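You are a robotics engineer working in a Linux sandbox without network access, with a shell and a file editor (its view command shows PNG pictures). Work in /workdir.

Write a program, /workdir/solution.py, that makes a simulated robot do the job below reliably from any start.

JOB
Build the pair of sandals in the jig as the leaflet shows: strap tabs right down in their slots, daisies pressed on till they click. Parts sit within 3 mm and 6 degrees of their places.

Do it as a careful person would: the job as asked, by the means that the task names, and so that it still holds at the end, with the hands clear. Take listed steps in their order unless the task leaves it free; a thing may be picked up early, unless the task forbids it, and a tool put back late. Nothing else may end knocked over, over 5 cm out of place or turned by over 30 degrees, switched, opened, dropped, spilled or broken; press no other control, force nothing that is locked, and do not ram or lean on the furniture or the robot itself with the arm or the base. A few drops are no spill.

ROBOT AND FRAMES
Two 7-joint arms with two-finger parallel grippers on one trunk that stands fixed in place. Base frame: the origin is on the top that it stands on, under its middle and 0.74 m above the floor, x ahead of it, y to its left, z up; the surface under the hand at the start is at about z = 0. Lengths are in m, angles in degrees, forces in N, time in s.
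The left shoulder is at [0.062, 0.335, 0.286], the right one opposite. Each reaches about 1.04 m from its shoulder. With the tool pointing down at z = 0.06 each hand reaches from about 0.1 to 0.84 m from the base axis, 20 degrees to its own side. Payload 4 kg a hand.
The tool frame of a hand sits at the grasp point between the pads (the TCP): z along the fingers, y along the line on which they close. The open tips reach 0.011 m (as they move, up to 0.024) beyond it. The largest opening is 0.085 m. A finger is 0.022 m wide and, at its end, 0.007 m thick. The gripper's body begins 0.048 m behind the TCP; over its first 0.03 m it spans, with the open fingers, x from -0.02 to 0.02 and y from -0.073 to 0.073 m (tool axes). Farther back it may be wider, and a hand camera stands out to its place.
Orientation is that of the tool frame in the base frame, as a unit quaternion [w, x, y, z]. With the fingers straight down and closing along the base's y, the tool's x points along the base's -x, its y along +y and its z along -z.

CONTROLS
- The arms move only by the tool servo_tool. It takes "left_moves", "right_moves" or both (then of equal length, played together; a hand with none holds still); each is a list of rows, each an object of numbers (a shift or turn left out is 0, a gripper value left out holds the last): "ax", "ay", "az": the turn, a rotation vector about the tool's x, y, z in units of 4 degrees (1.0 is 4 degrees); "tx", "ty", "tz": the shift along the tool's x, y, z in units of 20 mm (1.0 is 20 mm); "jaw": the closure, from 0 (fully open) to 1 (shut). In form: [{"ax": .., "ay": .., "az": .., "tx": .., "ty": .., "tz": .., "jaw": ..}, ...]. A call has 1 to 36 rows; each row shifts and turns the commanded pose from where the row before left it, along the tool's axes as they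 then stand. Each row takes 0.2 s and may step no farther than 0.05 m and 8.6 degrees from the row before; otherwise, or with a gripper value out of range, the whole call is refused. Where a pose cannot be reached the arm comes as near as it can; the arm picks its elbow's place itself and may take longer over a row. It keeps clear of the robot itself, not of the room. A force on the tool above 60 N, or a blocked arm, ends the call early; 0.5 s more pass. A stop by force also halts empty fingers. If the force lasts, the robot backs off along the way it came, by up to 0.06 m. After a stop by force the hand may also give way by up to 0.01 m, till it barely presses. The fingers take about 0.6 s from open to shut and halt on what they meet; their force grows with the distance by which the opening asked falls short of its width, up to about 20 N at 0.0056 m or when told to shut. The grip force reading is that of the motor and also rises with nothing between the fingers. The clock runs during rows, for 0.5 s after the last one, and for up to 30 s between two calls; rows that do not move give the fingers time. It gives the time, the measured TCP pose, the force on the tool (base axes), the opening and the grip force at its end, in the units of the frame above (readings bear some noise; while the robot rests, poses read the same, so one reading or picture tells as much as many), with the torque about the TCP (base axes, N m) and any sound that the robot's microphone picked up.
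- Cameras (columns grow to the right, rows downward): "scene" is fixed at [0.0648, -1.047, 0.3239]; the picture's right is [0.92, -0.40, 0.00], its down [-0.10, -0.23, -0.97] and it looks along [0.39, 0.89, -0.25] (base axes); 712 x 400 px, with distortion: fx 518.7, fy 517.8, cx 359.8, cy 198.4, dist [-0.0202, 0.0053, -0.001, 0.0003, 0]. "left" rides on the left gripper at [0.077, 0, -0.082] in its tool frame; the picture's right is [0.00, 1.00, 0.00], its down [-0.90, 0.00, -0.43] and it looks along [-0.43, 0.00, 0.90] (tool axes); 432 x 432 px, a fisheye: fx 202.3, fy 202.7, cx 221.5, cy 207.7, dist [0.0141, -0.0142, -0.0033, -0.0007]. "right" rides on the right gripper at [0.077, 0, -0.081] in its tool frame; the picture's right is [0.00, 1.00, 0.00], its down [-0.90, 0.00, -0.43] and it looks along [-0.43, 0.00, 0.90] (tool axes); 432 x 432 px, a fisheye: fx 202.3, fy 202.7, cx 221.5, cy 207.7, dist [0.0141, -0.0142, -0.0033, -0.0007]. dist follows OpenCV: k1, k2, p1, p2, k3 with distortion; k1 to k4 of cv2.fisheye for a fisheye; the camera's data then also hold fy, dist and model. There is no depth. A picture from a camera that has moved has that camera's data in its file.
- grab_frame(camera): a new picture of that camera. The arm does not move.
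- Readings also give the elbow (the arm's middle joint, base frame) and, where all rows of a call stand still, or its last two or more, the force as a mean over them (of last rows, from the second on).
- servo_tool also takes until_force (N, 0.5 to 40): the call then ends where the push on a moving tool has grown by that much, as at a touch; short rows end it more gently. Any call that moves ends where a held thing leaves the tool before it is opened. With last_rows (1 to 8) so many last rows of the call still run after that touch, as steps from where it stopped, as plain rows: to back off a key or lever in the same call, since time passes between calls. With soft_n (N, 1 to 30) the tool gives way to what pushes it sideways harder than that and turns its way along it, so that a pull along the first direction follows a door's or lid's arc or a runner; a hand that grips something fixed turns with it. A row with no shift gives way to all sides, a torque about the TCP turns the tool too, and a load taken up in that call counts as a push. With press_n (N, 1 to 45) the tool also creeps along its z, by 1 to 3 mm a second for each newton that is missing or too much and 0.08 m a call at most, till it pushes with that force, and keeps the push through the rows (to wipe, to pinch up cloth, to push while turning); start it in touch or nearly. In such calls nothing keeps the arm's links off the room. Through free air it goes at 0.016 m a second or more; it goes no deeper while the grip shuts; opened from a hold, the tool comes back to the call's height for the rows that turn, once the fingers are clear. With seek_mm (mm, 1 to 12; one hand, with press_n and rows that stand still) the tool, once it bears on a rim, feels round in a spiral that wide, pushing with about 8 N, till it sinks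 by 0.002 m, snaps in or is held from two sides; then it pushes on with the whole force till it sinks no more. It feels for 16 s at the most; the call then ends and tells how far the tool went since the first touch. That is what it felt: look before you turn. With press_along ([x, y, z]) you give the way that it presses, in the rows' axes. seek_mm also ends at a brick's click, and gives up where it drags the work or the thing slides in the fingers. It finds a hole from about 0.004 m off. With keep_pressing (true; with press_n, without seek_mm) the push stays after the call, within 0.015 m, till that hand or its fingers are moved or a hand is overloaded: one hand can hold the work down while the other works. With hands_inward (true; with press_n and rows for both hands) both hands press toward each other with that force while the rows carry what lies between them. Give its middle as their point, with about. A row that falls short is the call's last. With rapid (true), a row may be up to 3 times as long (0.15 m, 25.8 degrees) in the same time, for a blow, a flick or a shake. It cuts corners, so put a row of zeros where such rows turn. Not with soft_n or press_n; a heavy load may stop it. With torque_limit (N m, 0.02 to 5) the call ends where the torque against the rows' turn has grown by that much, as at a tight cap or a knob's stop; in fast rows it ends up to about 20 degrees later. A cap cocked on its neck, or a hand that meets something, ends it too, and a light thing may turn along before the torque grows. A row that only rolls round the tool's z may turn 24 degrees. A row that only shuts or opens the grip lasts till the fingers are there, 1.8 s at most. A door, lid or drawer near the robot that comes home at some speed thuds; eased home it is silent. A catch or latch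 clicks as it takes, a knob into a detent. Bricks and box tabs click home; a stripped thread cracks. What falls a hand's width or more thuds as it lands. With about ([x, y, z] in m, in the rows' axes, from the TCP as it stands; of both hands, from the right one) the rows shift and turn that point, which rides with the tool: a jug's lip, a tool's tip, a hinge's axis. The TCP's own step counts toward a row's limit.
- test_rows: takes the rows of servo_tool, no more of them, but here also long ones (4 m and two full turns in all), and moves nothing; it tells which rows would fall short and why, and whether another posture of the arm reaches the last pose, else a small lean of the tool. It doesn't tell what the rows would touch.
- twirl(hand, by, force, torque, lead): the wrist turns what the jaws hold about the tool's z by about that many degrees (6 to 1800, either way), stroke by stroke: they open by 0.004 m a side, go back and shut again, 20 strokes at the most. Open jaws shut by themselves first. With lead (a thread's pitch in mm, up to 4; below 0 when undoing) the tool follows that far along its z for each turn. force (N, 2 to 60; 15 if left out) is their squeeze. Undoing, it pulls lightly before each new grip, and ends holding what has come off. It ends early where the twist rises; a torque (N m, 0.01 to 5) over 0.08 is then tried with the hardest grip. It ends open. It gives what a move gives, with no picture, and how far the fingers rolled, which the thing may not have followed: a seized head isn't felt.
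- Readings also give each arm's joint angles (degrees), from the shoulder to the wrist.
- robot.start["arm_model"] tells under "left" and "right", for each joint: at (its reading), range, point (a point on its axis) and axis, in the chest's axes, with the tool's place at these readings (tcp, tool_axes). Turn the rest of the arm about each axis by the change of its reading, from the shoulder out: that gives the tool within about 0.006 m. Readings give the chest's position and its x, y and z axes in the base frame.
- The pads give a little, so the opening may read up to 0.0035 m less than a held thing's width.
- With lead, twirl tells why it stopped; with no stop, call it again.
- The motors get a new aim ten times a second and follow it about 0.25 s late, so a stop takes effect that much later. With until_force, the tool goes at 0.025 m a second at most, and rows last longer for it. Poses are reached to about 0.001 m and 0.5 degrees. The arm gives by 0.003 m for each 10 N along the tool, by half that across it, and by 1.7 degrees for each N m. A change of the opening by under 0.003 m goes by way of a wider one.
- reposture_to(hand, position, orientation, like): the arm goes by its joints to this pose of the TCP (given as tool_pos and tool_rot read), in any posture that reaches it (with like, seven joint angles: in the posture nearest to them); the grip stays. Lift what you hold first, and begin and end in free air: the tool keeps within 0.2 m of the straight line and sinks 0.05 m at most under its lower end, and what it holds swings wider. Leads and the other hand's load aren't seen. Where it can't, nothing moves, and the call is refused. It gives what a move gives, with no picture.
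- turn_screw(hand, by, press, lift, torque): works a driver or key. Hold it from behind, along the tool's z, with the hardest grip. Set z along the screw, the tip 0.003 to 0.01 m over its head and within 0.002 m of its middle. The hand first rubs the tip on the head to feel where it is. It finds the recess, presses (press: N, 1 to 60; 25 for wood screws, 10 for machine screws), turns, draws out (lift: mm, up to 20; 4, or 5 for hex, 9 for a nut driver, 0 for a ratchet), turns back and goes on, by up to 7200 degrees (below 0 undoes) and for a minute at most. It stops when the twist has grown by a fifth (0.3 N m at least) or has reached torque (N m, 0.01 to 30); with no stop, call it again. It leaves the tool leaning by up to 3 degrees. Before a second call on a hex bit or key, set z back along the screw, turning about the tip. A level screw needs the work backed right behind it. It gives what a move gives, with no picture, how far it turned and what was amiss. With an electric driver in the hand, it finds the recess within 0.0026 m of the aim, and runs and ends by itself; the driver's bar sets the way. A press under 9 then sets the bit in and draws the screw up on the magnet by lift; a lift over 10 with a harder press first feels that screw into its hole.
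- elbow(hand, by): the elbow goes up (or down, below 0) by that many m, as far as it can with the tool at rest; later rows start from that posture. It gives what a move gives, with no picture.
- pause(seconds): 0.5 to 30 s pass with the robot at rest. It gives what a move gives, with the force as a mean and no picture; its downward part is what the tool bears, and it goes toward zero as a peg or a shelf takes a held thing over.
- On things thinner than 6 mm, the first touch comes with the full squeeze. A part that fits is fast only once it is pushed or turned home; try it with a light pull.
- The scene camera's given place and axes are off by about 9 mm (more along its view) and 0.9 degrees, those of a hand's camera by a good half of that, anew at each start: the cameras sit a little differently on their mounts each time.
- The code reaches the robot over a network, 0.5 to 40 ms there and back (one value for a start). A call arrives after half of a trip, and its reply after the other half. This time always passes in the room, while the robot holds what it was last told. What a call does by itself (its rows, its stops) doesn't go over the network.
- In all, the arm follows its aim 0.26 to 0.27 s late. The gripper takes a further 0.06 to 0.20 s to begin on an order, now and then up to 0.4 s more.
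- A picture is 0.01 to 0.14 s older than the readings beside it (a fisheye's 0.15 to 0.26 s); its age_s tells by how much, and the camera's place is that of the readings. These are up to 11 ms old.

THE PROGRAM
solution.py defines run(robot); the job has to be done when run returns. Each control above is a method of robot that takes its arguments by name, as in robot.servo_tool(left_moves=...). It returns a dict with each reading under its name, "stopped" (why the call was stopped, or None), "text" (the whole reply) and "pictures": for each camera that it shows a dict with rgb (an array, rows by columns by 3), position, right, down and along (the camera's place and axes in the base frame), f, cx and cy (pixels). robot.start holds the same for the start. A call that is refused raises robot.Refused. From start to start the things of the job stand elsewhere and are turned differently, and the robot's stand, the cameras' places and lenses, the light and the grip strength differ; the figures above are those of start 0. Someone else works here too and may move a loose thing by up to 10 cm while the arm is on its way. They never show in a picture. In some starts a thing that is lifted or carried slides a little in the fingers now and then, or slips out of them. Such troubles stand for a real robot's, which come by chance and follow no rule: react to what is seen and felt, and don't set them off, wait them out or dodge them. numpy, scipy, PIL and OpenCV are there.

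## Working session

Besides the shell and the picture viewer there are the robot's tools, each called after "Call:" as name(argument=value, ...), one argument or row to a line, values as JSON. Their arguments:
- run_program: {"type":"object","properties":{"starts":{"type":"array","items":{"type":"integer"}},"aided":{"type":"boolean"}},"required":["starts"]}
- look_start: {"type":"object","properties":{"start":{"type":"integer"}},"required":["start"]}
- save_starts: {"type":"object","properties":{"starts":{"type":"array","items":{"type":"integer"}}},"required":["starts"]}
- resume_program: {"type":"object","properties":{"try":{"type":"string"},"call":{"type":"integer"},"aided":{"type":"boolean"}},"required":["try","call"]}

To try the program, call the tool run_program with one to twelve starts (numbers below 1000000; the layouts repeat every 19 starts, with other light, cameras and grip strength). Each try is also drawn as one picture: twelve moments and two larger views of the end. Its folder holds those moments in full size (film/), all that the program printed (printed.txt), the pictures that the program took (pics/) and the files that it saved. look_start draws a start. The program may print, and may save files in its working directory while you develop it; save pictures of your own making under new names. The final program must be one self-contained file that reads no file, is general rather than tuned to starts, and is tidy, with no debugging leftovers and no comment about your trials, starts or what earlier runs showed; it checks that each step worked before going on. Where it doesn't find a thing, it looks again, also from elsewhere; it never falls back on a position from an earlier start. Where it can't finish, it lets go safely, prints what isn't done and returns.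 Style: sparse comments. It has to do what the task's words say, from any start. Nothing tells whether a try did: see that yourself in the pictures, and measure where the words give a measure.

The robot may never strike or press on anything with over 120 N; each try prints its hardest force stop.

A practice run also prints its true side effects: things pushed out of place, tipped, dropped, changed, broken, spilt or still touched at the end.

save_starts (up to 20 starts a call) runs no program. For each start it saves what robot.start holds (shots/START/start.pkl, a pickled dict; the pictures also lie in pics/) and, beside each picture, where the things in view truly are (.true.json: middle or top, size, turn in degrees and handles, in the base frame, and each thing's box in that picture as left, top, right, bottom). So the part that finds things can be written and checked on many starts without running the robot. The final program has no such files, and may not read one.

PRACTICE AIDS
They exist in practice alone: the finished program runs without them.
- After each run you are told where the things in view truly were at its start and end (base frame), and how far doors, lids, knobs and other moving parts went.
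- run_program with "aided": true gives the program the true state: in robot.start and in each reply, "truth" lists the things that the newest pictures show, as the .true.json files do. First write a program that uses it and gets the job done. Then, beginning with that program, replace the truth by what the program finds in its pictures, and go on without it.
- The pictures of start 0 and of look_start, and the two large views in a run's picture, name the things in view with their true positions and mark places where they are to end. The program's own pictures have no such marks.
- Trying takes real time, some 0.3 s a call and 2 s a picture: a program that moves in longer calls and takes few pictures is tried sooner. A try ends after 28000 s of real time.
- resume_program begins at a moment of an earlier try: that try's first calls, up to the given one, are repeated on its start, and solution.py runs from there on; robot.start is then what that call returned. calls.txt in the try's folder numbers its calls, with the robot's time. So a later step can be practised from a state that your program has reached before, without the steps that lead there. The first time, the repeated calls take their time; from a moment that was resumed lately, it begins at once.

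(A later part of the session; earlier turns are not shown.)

View /workdir/v/a.png

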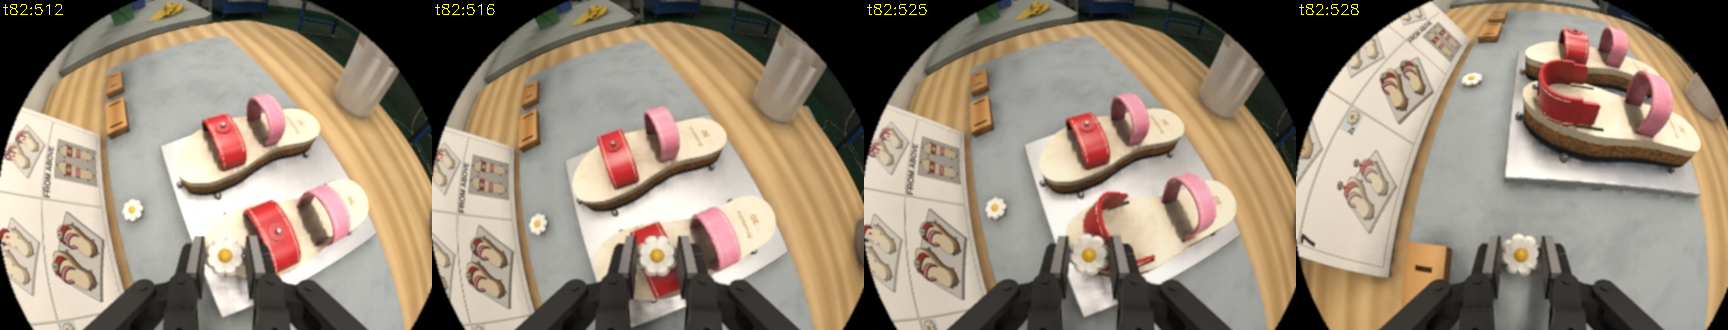

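```bash
cd /workdir && grep -n "STUD" src/*.py | head -20; for r in runs/018_*; do echo == $r; awk '/===== daisy/{f=1} f' $r/log.txt | grep -E "=====|plan|grip|base|   at|press_n.: (5|9|14|20)|RETRY|seated|SETBACK" | sed -E 's/ J \[[^]]*\]//' | tr -s ' ' | cut -c1-170; done
```

```text
src/10_geom.py:262:STUD_FOOT, STUD_TOP = 45.7, 51
src/10_geom.py:339:        prisms += [Prism(circle(0, 0, 8), STUD_FOOT - 2, STUD_FOOT),
src/10_geom.py:340:                   Prism(circle(0, 0, 2.3, 10), STUD_FOOT, STUD_TOP)]
src/70_task.py:13:    "daisy": Step("toe strap", (STUD_TOP - STUD_FOOT) * MM, [9, 14, 20]),
src/70_task.py:21:    top = THICKNESS.get(STEPS[kind].base, STUD_FOOT)
== runs/018_start80
 424 579 ===== daisy 1
 432 592 plan l0/15(1.4) l0/15(0.6) 84
 440 605 grip [-0.3 0.6 0. -0.4 -0. 0.1] q 0.64
 443 610 grip [-0. 0.1 0. -0. -0. -0. ] q 0.51
 443 610 base toe strap [377.5 46.9 40.2] yaw 0.2 lean 0.0 d [ 0.3 -0.5 0. 0. -0. -0.3] q 0.81
 447 613 grip [ 0. 0. 0. 0. -0. -0.1] q 0.54
 449 616 . left 8 {'press_n': 5} err 7.6 0.3 [381.9 44. 112.7] F [-0.4 0.3 4.5] w 28.2 heard: snap
 458 624 seated rise 0.3 daisy [377.5 46.6 86.2] yaw -90.3 lean 0.0 d [-0. -0.2 0.3 0. -0. -0.5] q 0.68
 458 624 ===== daisy -1
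 470 640 plan r0/0(0.0) r0/0(0.0) 2
 478 650 grip [-1. -0.5 -0. 0.5 -0. 0. ] q 0.53
 481 653 grip [ 0.1 -0.1 -0. 0. -0. 0. ] q 0.53
 481 653 base toe strap [380.1 -65.6 40.2] yaw -0.8 lean 0.0 d [-0.4 0.1 0. 0. 0. -0.5] q 0.80
 485 656 grip [-0. -0. -0. -0. -0. 0.] q 0.50
 487 660 . right 8 {'press_n': 5} err 9.3 0.1 [381. -64.7 110.5] F [-1.3 -1.3 4.4] w 28.5 heard: snap
 496 668 seated rise 0.1 daisy [381.3 -65.3 85.8] yaw 43.1 lean 0.0 d [ 1.2 0.3 -0.1 -0. -0. -1.1] q 0.69
 504 679 seated rise 0.3 toe strap [377.7 46.8 40.5] yaw -0.0 lean 0.0 d [-0.4 0.1 0.3 -0. 0. -0.2] q 0.82
 504 679 seated rise 0.3 instep strap [326.5 51.2 39.9] yaw -179.9 lean 0.1 d [ 0.4 0.5 -0.3 -0. 0.1 -0.1] q 0.86
 504 679 seated rise 0.1 daisy [377.4 46.9 85.9] yaw -90.3 lean 0.0 d [-0.3 0.1 0.1 -0. 0. -0.2] q 0.63
 512 690 seated rise 0.4 toe strap [380.8 -65.2 40.6] yaw -0.3 lean 0.0 d [-0. 1. 0.4 -0. 0. -0.2] q 0.79
 512 690 seated rise 0.5 instep strap [328.7 -69.2 39.7] yaw 179.9 lean 0.0 d [-0.1 1.2 -0.4 0. 0. -0. ] q 0.83
 512 690 seated rise 0.3 daisy [381.0 -65.1 86.1] yaw 44.0 lean 0.0 d [ 0.1 0.1 0.2 -0. -0. -0.7] q 0.69
== runs/018_start82
 469 700 ===== daisy 1
 477 708 plan l0/30(2.5) l0/30(1.7) 166
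 481 720 SETBACK the left hand has no clear way
 487 725 plan r0/15(3.6) r0/15(1.1) 162
 493 735 SETBACK the right hand has no clear way
 501 743 plan l0/45(2.3) l0/45(2.8) 224
 509 754 grip [-1.6 0.1 -0. -0.1 0. -0.1] q 0.49
 512 758 grip [ 0.3 -0.1 0. -0. 0. 0.1] q 0.65
 512 758 base toe strap [379.6 -153.5 40.2] yaw 0.7 lean 0.0 d [-0. 0.1 0. 0. -0. 0.5] q 0.84
 516 761 grip [-0.1 -0.1 0. 0.1 0. 0. ] q 0.61
 518 764 . left 8 {'press_n': 5} err 3.8 0.3 [ 383.3 -144. 117.1] F [-0.1 -0.3 6. ] w 28.1 
 518 764 at [-0. -0.4 4.2 -0.4 -0.1 0.1] [-0.1 -0.3 6. ]
 519 766 . left 6 {'press_n': 9} err 0.6 0.1 [ 383.6 -144.5 117. ] F [-0.1 0.3 9.7] w 28.1 
 519 766 at [ 0.3 -0.9 4.1 -0.4 -0.1 0. ] [-0.1 0.3 9.7]
 520 768 . left 6 {'press_n': 14} err 0.8 0.2 [ 383.9 -145.2 116.9] F [-0.6 1.4 14.6] w 28.1 
 520 768 at [ 0.6 -1.7 4.1 -0.6 -0.1 -0. ] [-0.6 1.4 14.6]
 521 769 . left 6 {'press_n': 20} err 0.7 0.4 [ 384.2 -145.8 116.6] F [ 0.1 0.7 20.6] w 28.1 
 521 769 at [ 0.9 -2.4 3.8 -1. -0.2 -0. ] [ 0.1 0.7 20.6]
 522 771 RETRY
 525 772 grip [ 0.6 -0. 0. 0. 0. 0. ] q 0.62
 525 772 base toe strap [386.5 -163.5 40.2] yaw 1.8 lean 0.0 d [ 7. -10. 0. -0. -0. 1.1] q 0.16
 528 774 grip [ 0. -0. 0. 0. 0. 0.] q 0.67
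 546 799 SETBACK the toe strap is no longer where it was
 552 808 plan l0/0(0.5) l0/0(1.0) 2
 560 820 grip [-2.1 -0.1 -0. 0. -0. 0. ] q 0.45
 563 823 grip [-0.1 -0. -0. 0. -0. -0. ] q 0.48
 563 823 base toe strap [377.5 -150.0 40.2] yaw 0.7 lean 0.0 d [-2.1 3.5 0. -0. -0. 0.1] q 0.10
 566 825 grip [ 0.2 0.1 -0. -0. -0. -0. ] q 0.52
 580 839 SETBACK the toe strap is no longer where it was
 586 850 plan r0/0(0.8) r0/0(0.8) 2
 596 865 grip [-0.6 0.1 -0. -0. -0. -0. ] q 0.49
 599 867 grip [-0. -0. -0. -0.1 -0. 0.1] q 0.50
 599 867 base toe strap [378.9 -154.9 40.2] yaw 6.2 lean 0.0 d [-0.7 -1.4 -0. -0. 0. 5.5] q 0.10
 602 870 grip [-0. 0.1 -0. -0. -0. 0. ] q 0.48
 616 887 SETBACK the toe strap is no longer where it was
 624 900 plan l0/0(0.8) l0/0(1.2) 2
 632 910 grip [-1.6 -0.1 -0. 0.1 -0. 0. ] q 0.48
 635 913 grip [-0.2 -0. -0. 0. -0. -0. ] q 0.50
 635 913 base toe strap [377.7 -149.5 40.2] yaw -1.4 lean 0.0 d [-1.8 4. 0. -0. -0. -2.1] q 0.11
 638 915 grip [ 0.2 0.1 -0. -0. -0. -0.1] q 0.50
 652 929 SETBACK the toe strap is no longer where it was
 658 939 plan r0/0(1.0) r0/0(1.0) 2
 668 955 grip [-1. -0.1 -0. 0.1 -0. 0. ] q 0.48
 671 958 grip [ -2.1 -0. -0.3 -0.1 -11.9 -0. ] q 0.56
 671 958 base toe strap [381.7 -154.3 40.2] yaw -1.3 lean 0.0 d [ 2.1 -0.8 -0. 0. 0. -2. ] q 0.14
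 674 961 grip [-0. -0. 0. -0. 0. -0.1] q 0.61
 688 978 SETBACK the toe strap is no longer where it was
== runs/018_start95
 522 772 ===== daisy 1
 530 782 plan l0/0(0.1) l0/0(0.0) 8
 538 792 grip [ 0.1 0.1 -0. -0.2 -0. -0. ] q 0.59
 541 794 grip [-0.2 -0.1 -0. 0. -0. 0. ] q 0.53
 541 794 base toe strap [330.2 -54.8 40.2] yaw -179.6 lean 0.0 d [ 0.5 0. 0. -0. -0. 0.2] q 0.83
 545 797 grip [-0.1 0. -0. -0.1 -0. 0. ] q 0.52
 547 800 . left 8 {'press_n': 5} err 6.2 0.0 [331.1 -56. 116.5] F [-0.7 0.8 5.3] w 28.5 
 547 800 at [ 1.1 -1.2 3.7 -0.1 -0.1 -0.4] [-0.7 0.8 5.3]
 548 802 . left 6 {'press_n': 9} err 0.5 0.2 [331.3 -56.4 116.4] F [-0.1 -0.2 10.1] w 28.5 
 548 802 at [ 1.3 -1.7 3.6 -0.2 -0.2 -0.5] [-0.1 -0.2 10.1]
 549 804 . left 6 {'press_n': 14} err 0.7 0.3 [331.7 -57. 116.3] F [-0.7 0.7 14. ] w 28.5 
 549 804 at [ 1.8 -2.4 3.5 -0.4 -0.4 -0.3] [-0.7 0.7 14. ]
 550 806 . left 6 {'press_n': 20} err 3.8 0.3 [332.3 -59. 113.1] F [-0.9 -0.6 17.8] w 28.5 
 550 806 at [ 2.5 -4.5 0.3 -0.6 -0.5 -0.3] [-0.9 -0.6 17.8]
 551 807 RETRY
 554 808 grip [ -1.6 0.1 -0.3 -0. -11.9 0. ] q 0.46
 554 808 base toe strap [329.3 -54.4 40.2] yaw -179.7 lean 0.0 d [-0.9 0.4 0. -0. -0. -0.2] q 0.85
 558 812 grip [-0.1 0. -0. -0. -0. 0. ] q 0.47
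 560 815 . left 8 {'press_n': 5} err 9.2 0.4 [328.1 -52.4 111.4] F [-0.1 0.1 5.7] w 28.5 
 560 815 at [ 0.5 -1.7 -0.8 -0.3 -0.4 -0.3] [-0.1 0.1 5.7]
 561 816 . left 6 {'press_n': 9} err 0.4 0.2 [328.4 -52.6 111.2] F [-0.3 0.4 8.7] w 28.5 
 561 816 at [ 0.8 -2. -1. -0.4 -0.4 -0.2] [-0.3 0.4 8.7]
 562 818 . left 6 {'press_n': 14} err 1.2 0.0 [328.1 -52.4 110.1] F [-2.1 3.9 13.9] w 28.5 heard: snap
 571 827 seated rise 0.1 daisy [328.9 -55.6 85.8] yaw 45.1 lean 0.0 d [-0.4 -1.1 -0.1 0. -0. -0.2] q 0.65
 571 827 ===== daisy -1
 579 839 plan r0/0(0.5) r0/0(0.7) 12
 587 851 grip [-0.4 -0.1 -0. 0.1 -0. 0. ] q 0.49
 590 856 grip [-0.2 -0. -0. -0. -0. -0. ] q 0.46
 590 856 base toe strap [328.7 -166.5 40.3] yaw 0.2 lean 0.0 d [-0.2 0.5 0. -0. -0. -0.3] q 0.87
 594 859 grip [ 0. -0. -0. -0. -0. -0.] q 0.46
 596 862 . right 8 {'press_n': 5} err 5.0 0.2 [ 329.6 -165.5 114.5] F [-0.4 -0.9 5.8] w 28.5 
 596 862 at [-0.8 0.4 3.6 -0.1 0.1 0. ] [-0.4 -0.9 5.8]
 597 864 . right 6 {'press_n': 9} err 0.1 0.0 [ 329.6 -165.4 114.4] F [-0.9 -0.5 8. ] w 28.5 
 597 864 at [-0.8 0.5 3.5 -0.1 0.1 0. ] [-0.9 -0.5 8. ]
 598 866 . right 6 {'press_n': 14} err 0.7 0.1 [ 330.1 -165.1 114.1] F [-1.9 -0.8 15. ] w 28.5 
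 598 866 at [-0.2 0.8 3.2 -0.1 0. 0. ] [-1.9 -0.8 15. ]
 599 868 . right 6 {'press_n': 20} err 4.9 0.4 [ 330. -165.9 109.3] F [-1.7 -1.8 20.4] w 28.5 heard: snap
 608 876 seated rise 0.4 daisy [328.5 -165.7 86.4] yaw -134.2 lean 0.0 d [-0.2 0.8 0.4 0. 0. 0.6] q 0.74
 616 886 seated rise 0.8 toe strap [329.0 -55.7 40.9] yaw -179.5 lean 0.0 d [-1.2 -1.4 0.7 0. -0. -0.2] q 0.80
 616 886 seated rise 0.0 instep strap [277.8 -51.2 40.2] yaw -179.5 lean 0.0 d [-0.3 -0.6 0. -0. 0. -0.2] q 0.82
 616 886 seated rise 0.7 daisy [328.9 -55.5 86.6] yaw 46.7 lean 0.0 d [-0.1 0.2 0.7 0. -0. 1.2] q 0.69
 624 898 seated rise 0.4 toe strap [328.3 -165.2 40.7] yaw 0.2 lean 0.0 d [-1.2 1.4 0.4 -0. 0. -0.1] q 0.79
 624 898 seated rise 0.3 instep strap [276.2 -170.5 40.0] yaw -179.8 lean 0.1 d [-1.3 0.5 -0.2 -0. 0.1 -0. ] q 0.80
 624 898 seated rise 0.6 daisy [328.3 -165.6 86.5] yaw -134.5 lean 0.0 d [ 0. -0.4 0.6 -0. -0. 0.3] q 0.67
== runs/018_start96
 484 706 ===== daisy 1
 492 717 plan l0/0(1.2) l0/0(0.0) 32
 500 732 grip [ 0.4 0.3 0. -0.2 -0. -0.1] q 0.63
 503 738 grip [-0.1 0.1 -0. 0. -0. 0.1] q 0.62
 503 738 base toe strap [378.6 45.7 40.2] yaw -179.8 lean 0.0 d [-0.2 -0. 0. 0. -0. 0.3] q 0.86
 507 741 grip [ 0. 0. -0. 0. -0. 0.] q 0.57
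 509 744 . left 8 {'press_n': 5} err 7.6 0.1 [377.4 45.5 112.6] F [-0.7 0.3 4.8] w 28.4 heard: snap
 518 753 seated rise 0.7 daisy [378.6 46.1 86.6] yaw -179.2 lean 0.0 d [-0. 0.3 0.7 0. 0. 0.7] q 0.69
 518 753 ===== daisy -1
 526 767 plan r0/15(0.7) r0/15(0.6) 30
 534 780 grip [ 1.1 -0.1 0. 0.1 -0. -0. ] q 0.64
 537 784 grip [-0.2 -0.1 0. 0. -0. -0.1] q 0.53
 537 784 base toe strap [378.4 -66.8 40.2] yaw -179.3 lean 0.0 d [-0.4 0.2 0. -0. -0. 0.3] q 0.81
 541 787 grip [ 0.2 -0. 0. -0.1 -0. -0. ] q 0.47
 543 790 . right 8 {'press_n': 5} err 8.4 0.1 [381.4 -65.2 113. ] F [-0.9 -0.8 5. ] w 28.2 heard: snap
 552 798 seated rise 0.0 daisy [378.8 -66.6 85.9] yaw 91.1 lean 0.0 d [ 0.4 0.2 -0. 0. 0. 0.4] q 0.72
 560 809 seated rise 0.7 toe strap [378.7 46.3 40.8] yaw 179.9 lean 0.0 d [-0.4 -1. 0.6 0. 0. -0.3] q 0.80
 560 809 seated rise 0.2 instep strap [327.2 50.7 40.4] yaw 0.9 lean 0.1 d [ 0.1 -0.6 0.2 0. 0. 0.7] q 0.77
 560 809 seated rise 0.5 daisy [378.7 46.5 86.4] yaw -179.1 lean 0.0 d [-0.1 0.2 0.5 0. -0. 1. ] q 0.69
 568 820 seated rise 0.4 toe strap [379.2 -66.6 40.6] yaw -179.9 lean 0.0 d [ 0.2 -0.3 0.4 -0. -0. -0.1] q 0.79
 568 820 seated rise 0.3 instep strap [326.6 -70.3 39.9] yaw 0.2 lean 0.0 d [-0.4 0.4 -0.2 -0. -0. 0.1] q 0.80
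 568 820 seated rise 0.2 daisy [379.1 -66.8 86.1] yaw 90.4 lean 0.0 d [-0. -0.2 0.2 -0. -0. 0.3] q 0.65
== runs/018_start97
 450 647 ===== daisy 1
 458 657 plan l0/0(0.4) l0/0(0.0) 10
 466 671 grip [-0.7 0.9 -0. -0.5 -0. 0. ] q 0.47
 469 676 grip [-0.4 0.2 -0. -0.1 -0. 0.1] q 0.49
 469 676 base toe strap [328.6 -51.8 40.2] yaw 0.2 lean 0.0 d [ 0.1 0.3 0. 0. -0. -0.3] q 0.81
 473 678 grip [ 0.1 0. -0. 0. -0. 0.1] q 0.48
 475 682 . left 8 {'press_n': 5} err 4.8 0.2 [329.6 -53.8 114.2] F [-0.3 0. 3.9] w 28.4 
 475 682 at [-0.1 -1.5 2.9 -0.1 -0. 0.2] [-0.3 0. 3.9]
 476 683 . left 6 {'press_n': 9} err 0.7 0.1 [329.9 -54.3 113.9] F [0.3 0.8 9.1] w 28.4 
 476 683 at [ 0.3 -2. 2.5 -0.2 -0.1 0.3] [0.3 0.8 9.1]
 477 685 . left 6 {'press_n': 14} err 0.9 0.1 [330.5 -54.9 113.8] F [-0.9 0.2 14. ] w 28.4 
 477 685 at [ 0.9 -2.6 2.4 -0.3 -0.2 0.3] [-0.9 0.2 14. ]
 478 687 . left 6 {'press_n': 20} err 3.8 0.4 [331.3 -57.2 110.9] F [-0.1 -1.5 18. ] w 27.9 
 478 687 at [ 1.8 -5.1 -0.5 -0.7 -0.4 0.3] [-0.1 -1.5 18. ]
 479 689 RETRY
 482 690 grip [ 1.2 0. -0. -0. -0. 0.1] q 0.36
 482 690 base toe strap [328.5 -51.2 40.2] yaw 0.3 lean 0.0 d [-0. 0.6 0. 0. -0. 0.1] q 0.80
 486 693 grip [ 0. 0. -0. -0. -0. 0.1] q 0.37
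 488 696 . left 8 {'press_n': 5} err 6.3 0.4 [328.9 -52.9 114. ] F [ 0.8 -1.5 4.3] w 27.9 
 488 696 at [-0.3 -2.4 2.6 -0.4 0. 0.1] [ 0.8 -1.5 4.3]
 489 698 . left 6 {'press_n': 9} err 3.4 0.2 [329.5 -54.2 110.9] F [-0.8 -1.1 8.8] w 27.9 
 489 698 at [ 0.4 -3.7 -0.5 -0.5 -0.2 0.1] [-0.8 -1.1 8.8]
 490 700 . left 6 {'press_n': 14} err 3.1 0.2 [328.7 -52.7 108.3] F [-1. 2.6 13.6] w 27.9 heard: snap
 501 710 seated rise 0.8 daisy [328.1 -52.0 86.6] yaw 90.2 lean 0.0 d [-0.4 -0.8 0.8 0. 0. -0.1] q 0.66
 501 710 ===== daisy -1
 509 721 plan r0/0(0.8) r0/0(1.4) 50
 517 732 grip [-1.7 -0.3 -0. 0.1 -0. -0. ] q 0.53
 520 734 grip [ 0.2 -0.1 -0. 0.1 -0. -0.1] q 0.56
 520 734 base toe strap [330.6 -167.7 40.2] yaw -0.6 lean 0.0 d [-0.3 0.1 -0. 0. -0. -0. ] q 0.80
 524 737 grip [-0.1 -0. -0. -0. -0. -0. ] q 0.58
 526 741 . right 8 {'press_n': 5} err 8.4 0.2 [ 331.2 -166. 110.2] F [-0.9 -0.4 3.5] w 28.4 heard: snap
 536 750 seated rise 0.7 daisy [331.2 -166.5 86.6] yaw 89.8 lean 0.0 d [ 0.5 1.1 0.7 -0. -0. 0.4] q 0.71
 544 762 seated rise 0.1 toe strap [328.1 -52.2 40.3] yaw 0.1 lean 0.0 d [-1.1 0.2 0.1 -0. -0. -0.6] q 0.71
 544 762 seated rise 0.4 instep strap [276.3 -48.4 39.8] yaw -179.5 lean 0.0 d [-0.8 0.5 -0.4 -0. 0. -0.2] q 0.82
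 544 762 seated rise 0.1 daisy [327.9 -51.6 85.8] yaw 90.0 lean 0.0 d [-0.2 0.6 -0.1 0. 0. -0.1] q 0.70
 552 775 seated rise 0.4 toe strap [331.0 -166.9 40.6] yaw -0.1 lean 0.0 d [ 0.8 0.7 0.4 -0. -0. 0.2] q 0.83
 552 775 seated rise 0.7 instep strap [278.2 -171.4 39.5] yaw -179.6 lean 0.1 d [-0. 0.2 -0.7 -0. 0.1 0.6] q 0.82
 552 775 seated rise 0.4 daisy [331.0 -166.9 86.3] yaw 89.4 lean 0.0 d [ 0. -0. 0.4 -0. -0. -0.5] q 0.67
== runs/018_start98
 453 652 ===== daisy 1
 461 665 plan l0/0(0.5) l0/0(0.0) 10
 469 680 grip [-1.4 0.3 -0. -0.1 -0. 0.1] q 0.60
 472 686 grip [-0.1 0.2 -0. -0.2 -0. -0. ] q 0.55
 472 686 base toe strap [379.4 -1.9 40.2] yaw -179.8 lean 0.0 d [ 0.2 0.4 0. 0. -0. 0. ] q 0.82
 476 689 grip [ 0.1 -0. -0. 0.1 -0. -0.1] q 0.53
 478 692 . left 8 {'press_n': 5} err 9.1 0.0 [380.3 -3.9 111.2] F [-0.3 1.7 6. ] w 28.2 heard: snap
 487 701 seated rise 0.4 daisy [379.9 -2.5 86.3] yaw -134.4 lean 0.0 d [ 0.5 -0.7 0.4 0. -0. 0.3] q 0.76
 487 701 ===== daisy -1
 495 712 plan r0/15(1.5) r0/15(0.6) 80
 503 721 grip [-0.4 -0.7 -0. 0.7 -0. -0.2] q 0.52
 506 727 grip [-0.3 -0. -0. 0.1 -0. -0.2] q 0.45
 506 727 base toe strap [378.9 -114.3 40.2] yaw 0.5 lean 0.0 d [-1.4 -0.1 0. -0. -0. 0.1] q 0.83
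 510 730 grip [-0. -0.1 -0. 0.2 -0. -0.1] q 0.47
 512 733 . right 8 {'press_n': 5} err 6.9 0.2 [ 383.2 -112.2 113.9] F [-0.1 -1.2 4.8] w 28.6 heard: snap
 521 742 seated rise 0.3 daisy [379.5 -114.0 86.2] yaw 179.4 lean 0.0 d [ 0.6 0.3 0.3 0. 0. -1.1] q 0.74
 529 752 seated rise 0.7 toe strap [379.9 -2.1 40.8] yaw 179.8 lean 0.0 d [ 0.4 0. 0.7 -0. 0. -0.6] q 0.81
 529 752 seated rise 0.6 instep strap [328.3 1.8 40.7] yaw 0.4 lean 0.1 d [ 0.8 0.1 0.6 -0. 0.1 -0.1] q 0.79
 529 752 seated rise 0.6 daisy [379.8 -2.0 86.5] yaw -134.8 lean 0.0 d [-0.1 0.1 0.6 0. 0. 0.4] q 0.66
 537 764 seated rise 0.5 toe strap [379.3 -114.5 40.7] yaw 0.4 lean 0.0 d [-0.5 0.6 0.5 -0. 0. -0.2] q 0.84
 537 764 seated rise 0.1 instep strap [326.3 -119.9 40.1] yaw -179.8 lean 0.0 d [-1.5 -0.1 -0.1 0. 0. -0.3] q 0.84
 537 764 seated rise 0.5 daisy [379.3 -114.6 86.4] yaw -179.5 lean 0.0 d [ 0. -0.1 0.5 -0. -0. 0.1] q 0.68
```

```bash
cd /workdir && sed -n 150,425p src/10_geom.py
```

```text
    def distance(self, points, within):
        """Signed distances; those above `within` are only lower bounds."""
        points = points[:, self.order]
        beyond = np.maximum(self.least - points, points - self.most)
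        result = np.linalg.norm(np.maximum(beyond, 0), axis=1)
        near = result <= within
        if near.any():
            flat = points[near, :2]
            offset = flat[:, None] - self.outline
            share = np.clip((offset * self.sides).sum(2) / (self.sides ** 2).sum(1), 0, 1)
            gap = np.sqrt(((offset - share[..., None] * self.sides) ** 2).sum(2).min(1))
            both = np.c_[np.where(self.encloses(flat), -gap, gap), beyond[near, 2]]
            result[near] = np.linalg.norm(np.maximum(both, 0), axis=1) + np.minimum(both.max(1), 0)
        return result

    def blocks(self, eye, targets):
        """Which of the sight lines from the eye to the targets pass through the prism."""
        eye = eye[self.order]
        ways = targets[:, self.order] - eye + 1e-12
        a, b = (self.least - eye) / ways, (self.most - eye) / ways
        enter, leave = np.minimum(a, b).max(1).clip(0), np.maximum(a, b).min(1).clip(None, 1)
        hit = enter < leave
        if hit.any():
            start = eye[:2] + ways[hit, :2] * enter[hit, None]
            run = ways[hit, :2] * (leave - enter)[hit, None]
            offset = self.outline - start[:, None]
            det = run[:, :1] * self.sides[:, 1] - run[:, 1:] * self.sides[:, 0] + 1e-18
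            t = (offset[..., 0] * self.sides[:, 1] - offset[..., 1] * self.sides[:, 0]) / det
            s = (offset[..., 0] * run[:, 1:] - offset[..., 1] * run[:, :1]) / det
            hit[hit] = ((t >= 0) & (t <= 1) & (s >= 0) & (s <= 1)).any(1) | self.encloses(start)
        return hit

    def skin(self, spacing):
        """Points all over the surface."""
        ring = along_outline(self.outline, spacing)[0]
        if len(self.outline) <= 8:
            ring = np.vstack([ring, self.outline])
        xs, ys, zs = (np.linspace(a, b, int(np.ceil((b - a) / spacing)) + 1)
                      for a, b in zip(self.least, self.most))
        mesh = np.array(list(product(xs[1:-1], ys[1:-1]))).reshape(-1, 2)
        mesh = mesh[self.encloses(mesh)]
        layers = [at_height(ring, z) for z in zs] + [at_height(mesh, z) for z in zs[[0, -1]]]
        return np.vstack(layers)[:, self.back]

    def edges(self, spacing):
        """Rows of point, tangent and the normals of the two faces that meet there."""
        rows = [rim_edges(self.outline, self.high, spacing),
                rim_edges(self.outline, self.low, spacing, facing=-1)]
        normals = at_height(unit(self.sides)[:, ::-1] * (1, -1), 0)
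        upright = np.tile(UP, (len(normals), 1))
        for z in np.arange(self.low + spacing / 2, self.high, spacing):
            rows.append(np.stack(
                [at_height(self.outline, z), upright, normals, np.roll(normals, 1, 0)], 1))
        return np.vstack(rows)[..., self.back]


def rim_edges(outline, height, spacing, facing=1, outward=1):
    points, normals = along_outline(anticlockwise(outline), spacing)
    normals = at_height(normals * outward, 0)
    faces = np.tile(UP * facing, (len(points), 1))
    return np.stack([at_height(points, height), np.cross(faces, normals), faces, normals], 1)


def box(x0, x1, y0, y1, z0, z1):
    return Prism(rectangle(x0, x1, y0, y1), z0, z1)


class Edges:
    """Edges to look for: a "silhouette", the "rim" of a top face, or the rim of a dark "hole"."""

    def __init__(self, style, material, rows):
        self.style, self.material, self.rows = style, material, np.vstack(rows)


def silhouette(material, prisms, spacing):
    return Edges("silhouette", material, [prism.edges(spacing * MM) for prism in prisms])


def rims(material, outlines, height, spacing, style="rim", facing=1):
    outward = -1 if style == "hole" else 1
    return Edges(style, material, [
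        rim_edges(outline * MM, height * MM, spacing * MM, facing, outward) for outline in outlines])


class Shape:
    """A rigid body; x points to the toe and z up, from the underside, as it sits in the sandal."""

    def __init__(self, prisms, edges=(), spacing=6):
        self.prisms, self.edges = prisms, edges
        self.skin = np.vstack([prism.skin(spacing * MM) for prism in prisms])
        self.least, self.most = self.skin.min(0), self.skin.max(0)
        self.middle = (self.least + self.most) / 2
        self.radius = np.linalg.norm(self.skin - self.middle, axis=1).max()

    def blocks(self, eye, targets):
        return np.any([prism.blocks(eye, targets) for prism in self.prisms], 0)


# Measures of the kit in mm; the right foot mirrors the left.
FOOT = [
    (97.6, -12.5), (95.8, -0.8), (90.2, 10.1), (82.1, 18.9), (72.5, 26.7), (60.7, 32.1),
    (51.6, 35.0), (39.3, 37.9), (26.0, 38.2), (15.4, 36.8), (4.3, 35.3), (-7.5, 33.6),
    (-18.3, 32.4), (-29.1, 32.2), (-40.7, 31.7), (-51.7, 31.5), (-63.2, 30.6), (-75.4, 29.2),
    (-87.2, 24.0), (-95.5, 13.9), (-97.5, 1.5), (-94.7, -9.9), (-87.3, -18.5), (-77.7, -23.3),
    (-66.9, -24.9), (-55.7, -26.1), (-44.5, -25.1), (-33.3, -23.8), (-21.9, -23.1), (-10.5, -24.4),
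    (0.5, -26.9), (11.6, -29.6), (22.3, -33.0), (33.2, -36.2), (44.3, -37.7), (55.5, -38.3),
    (66.6, -38.1), (77.2, -35.6), (87.3, -31.1), (94.8, -23.4)]
FOOT_APART = 55.45
PINS = [(-102.6, 56.3), (102.6, 44.7), (-68.7, 91), (-68.7, 25.6), (58.3, 94.3), (65, 12.4)]
PEGS = [(68, -4.5), (-65, 2.6)]
THICKNESS = {"board": 9.2, "jig": 12, "print": 0, "sole": 8, "cork": 16, "footbed": 9}
TAB_LENGTH = 14
STUD_FOOT, STUD_TOP = 45.7, 51
STRAPS = {
    "toe strap": dict(place=(40, 0.25), width=27.7, tab=22, span=30, widest=21, arch=[
        (30.4, 14), (30.5, 21), (29.8, 28), (26.3, 34.3), (19.5, 39.8), (10, 42.6), (0, 43.7)]),
    "instep strap": dict(place=(-12, 4.45), width=19.6, tab=14, span=21.5, widest=38, arch=[
        (21.8, 14), (23.2, 24), (24.9, 35), (24, 45), (19.8, 52.4), (11.3, 58.3), (0, 60.2)]),
}


def foot_outline(side):
    knots = np.array(FOOT + FOOT[:1])
    spline = CubicSpline(np.arange(len(knots)), knots, bc_type="periodic")
    return spline(np.arange(0, len(FOOT), 0.5)) * (1, side)


def board_shape():
    plate = rectangle(-162.5, 162.5, -450, 450)
    holders = [box(117.5, 152.5, y - 42, y + 42, 0, 25) for y in (-340, -220, 220, 340)]
    return Shape([Prism(plate, 0, THICKNESS["board"])] + holders,
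                 [rims("board", [plate], THICKNESS["board"], 10)], spacing=40)


def leaflet_shape():
    base = box(-96.5, 103, -210, 210, 0, 2)
    sheet = Prism([(-98.5, 0), (-93, 0), (47.5, 264), (42.5, 265)], -210, 210, "xzy")
    prop = Prism([(-93, 0), (96.5, 0), (47.5, 264)], -130, 130, "xzy")
    return Shape([base, sheet, prop], spacing=16)


def wall_shape():
    return Shape([box(3, 200, -1000, 1000, 0, 1000)], spacing=500)


def trunk_shape():
    posts = [Prism(circle(60, y, 55), 0, 340) for y in (330, -330)]
    return Shape(posts + [Prism(circle(0, 0, 45), 0, 900)], spacing=40)


def jig_shape():
    top = THICKNESS["jig"]
    plate = rectangle(-118, 112, -115, 115)
    pins = [Prism(circle(x, y * side, 4, 10), top, top + 8) for x, y in PINS for side in (1, -1)]
    prints = [foot_outline(side) + (0, side * FOOT_APART) for side in (1, -1)]
    return Shape([Prism(plate, 0, top)] + pins, [rims("print", prints, top, 2.5)], spacing=20)


def layer_shape(kind, side):
    top = THICKNESS[kind]
    body = Prism(foot_outline(side), 0, top)
    if kind == "print":
        return Shape([body], [rims(kind, [foot_outline(side)], top, 2.5)], spacing=9)
    if kind == "sole":
        pegs = [Prism(circle(x, y * side, 4, 10), top, 28) for x, y in PEGS]
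        return Shape([body] + pegs, [silhouette(kind, [body], 2.5)], spacing=9)
    holes = [circle(x, y * side, 4.4) for x, y in PEGS] if kind == "cork" else []
    for strap, leg in product(STRAPS.values(), (1, -1)):
        x, y = strap["place"][0], side * strap["place"][1] + leg * strap["span"]
        half = strap["tab"] / 2 + 0.5
        holes.append(rectangle(x - half, x + half, y - 2, y + 2))
    edges = [rims(kind, [foot_outline(side)], top, 3), rims(kind, holes, top, 1.5, "hole")]
    return Shape([body], edges, spacing=9)


def strap_shape(kind):
    strap = STRAPS[kind]
    half = np.array(strap["arch"])
    knots = np.vstack([half, half[-2::-1] * (-1, 1)])
    way = np.r_[0, np.cumsum(np.linalg.norm(np.diff(knots, axis=0), axis=1))]
    spline, steps = CubicSpline(way, knots), np.linspace(0, way[-1], 33)
    across = 1.15 * unit(spline(steps, 1))[:, ::-1] * (1, -1)
    band = np.vstack([spline(steps) + across, (spline(steps) - across)[::-1]])
    prisms = [Prism(band, -strap["width"] / 2, strap["width"] / 2, "yzx")]
    tab = np.array([(-1.5, TAB_LENGTH), (-1.5, 2), (-0.5, 0), (0.5, 0), (1.5, 2), (1.5, TAB_LENGTH)])
    for leg in (1, -1):
        prisms.append(Prism(tab + (leg * strap["span"], 0), -strap["tab"] / 2, strap["tab"] / 2, "yzx"))
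    edges = [silhouette("strap", prisms, 1.5)]
    if kind == "toe strap":
        prisms += [Prism(circle(0, 0, 8), STUD_FOOT - 2, STUD_FOOT),
                   Prism(circle(0, 0, 2.3, 10), STUD_FOOT, STUD_TOP)]
    return Shape(prisms, edges, spacing=5)


def daisy_shape():
    angles = np.arange(48) * 7.5 * DEG
    off_petal = (angles + 22.5 * DEG) % (45 * DEG) - 22.5 * DEG
    radii = 9.6 * np.cos(off_petal) + np.sqrt(4.6 ** 2 - (9.6 * np.sin(off_petal)) ** 2)
    petals = np.c_[radii * np.cos(angles), radii * np.sin(angles)]
    edges = [rims("petal", [petals], 7.4, 1.5), rims("yolk", [circle(0, 0, 5.1, 32)], 9.1, 0.5),
             rims("petal", [petals], 0.5, 1.5, facing=-1),
             rims("petal", [circle(0, 0, 2.9)], 0, 0.4, "hole", facing=-1)]
    return Shape([Prism(petals, 0, 7.3), Prism(circle(0, 0, 4), 7.3, 9)], edges, spacing=4)


@lru_cache(maxsize=None)
def shape_of(kind, side=0):
    if kind in STRAPS:
        return strap_shape(kind)
    if side:
        return layer_shape(kind, side)
    return {"board": board_shape, "leaflet": leaflet_shape, "wall": wall_shape,
            "trunk": trunk_shape, "jig": jig_shape, "daisy": daisy_shape}[kind]()


def tip_reach(opening):
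    """How far the finger tips stand beyond the TCP."""
    return np.sqrt(0.0575 ** 2 - (opening / 2 - 0.0055) ** 2) - 0.0332


def both_fingers(outline, half_width):
    return [Prism(np.array(outline) * (side, 1), -half_width, half_width, "yzx") for side in (1, -1)]


@lru_cache(maxsize=None)
def hand_shapes(opening_mm):
    """The finger ends, and the rest of the hand up to the wrist, in the tool frame."""
    y, z = opening_mm / 2, tip_reach(opening_mm * MM) / MM
    pad = [(y, z), (y + 7, z), (y + 7, z - 5), (y + 13, z - 7), (y + 14, z - 38), (y, z - 38)]
    knuckle = (np.interp(opening_mm, (0, 42, 85), (64, 70, 72)), -64 - opening_mm / 3.4)
    link = [(y + 1, z - 37), (y + 31, z - 42), knuckle, (knuckle[0] - 8, knuckle[1] - 6), (8, -84)]
    palm = [(-25, -48), (25, -48), (43, -80), (43, -100), (-43, -100), (-43, -80)]
    body = both_fingers(link, 19.5) + [Prism(palm, -22, 22, "yzx"), box(-57, 34, -20, 20, -122, -80)]
    wrist = [box(55, 100, -21, 21, -120, -80), box(0, 66, -46, 46, -165, -130),
             Prism(circle(0, 0, 40), -135, -100), Prism(circle(0, 0, 50), -360, -135)]
    return Shape(both_fingers(pad, 11), spacing=5), Shape(body, spacing=12), Shape(wrist, spacing=16)


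def hand_things(tool, opening):
    return [Body(shape, tool) for shape in hand_shapes(int(np.clip(round(opening / MM), 0, 85)))]


class Body:
    def __init__(self, shape, pose):
        self.shape, self.pose = shape, pose

    @property
    def middle(self):
        return transform(self.pose, self.shape.middle)

    def local(self, points):
        return (points - self.pose[:3, 3]) @ self.pose[:3, :3]

    def blocks(self, eye, targets):
        return self.shape.blocks(self.local(eye), self.local(targets))

    def outside(self, local):
        return np.maximum(self.shape.least - local, local - self.shape.most).max(-1)

    def gap(self, other, within):
        """The distance between the two bodies, or `within` if that is less."""
        pairs = ((self, other), (other, self))
        if any(a.outside(a.local(b.middle)) > b.shape.radius + within for a, b in pairs):
            return within
        for a, b in pairs:
            points = transform(inverse(a.pose) @ b.pose, b.shape.skin)
            points = points[a.outside(points) < max(within, 0)]
            for prism in a.shape.prisms if len(points) else ():
                within = min(within, prism.distance(points, max(within, 0)).min())
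        return within


class Thing(Body):
    def __init__(self, kind, pose, side=0):
        super().__init__(shape_of(kind, side), pose)
        self.kind, self.side, self.quality = kind, side, 0.0
```

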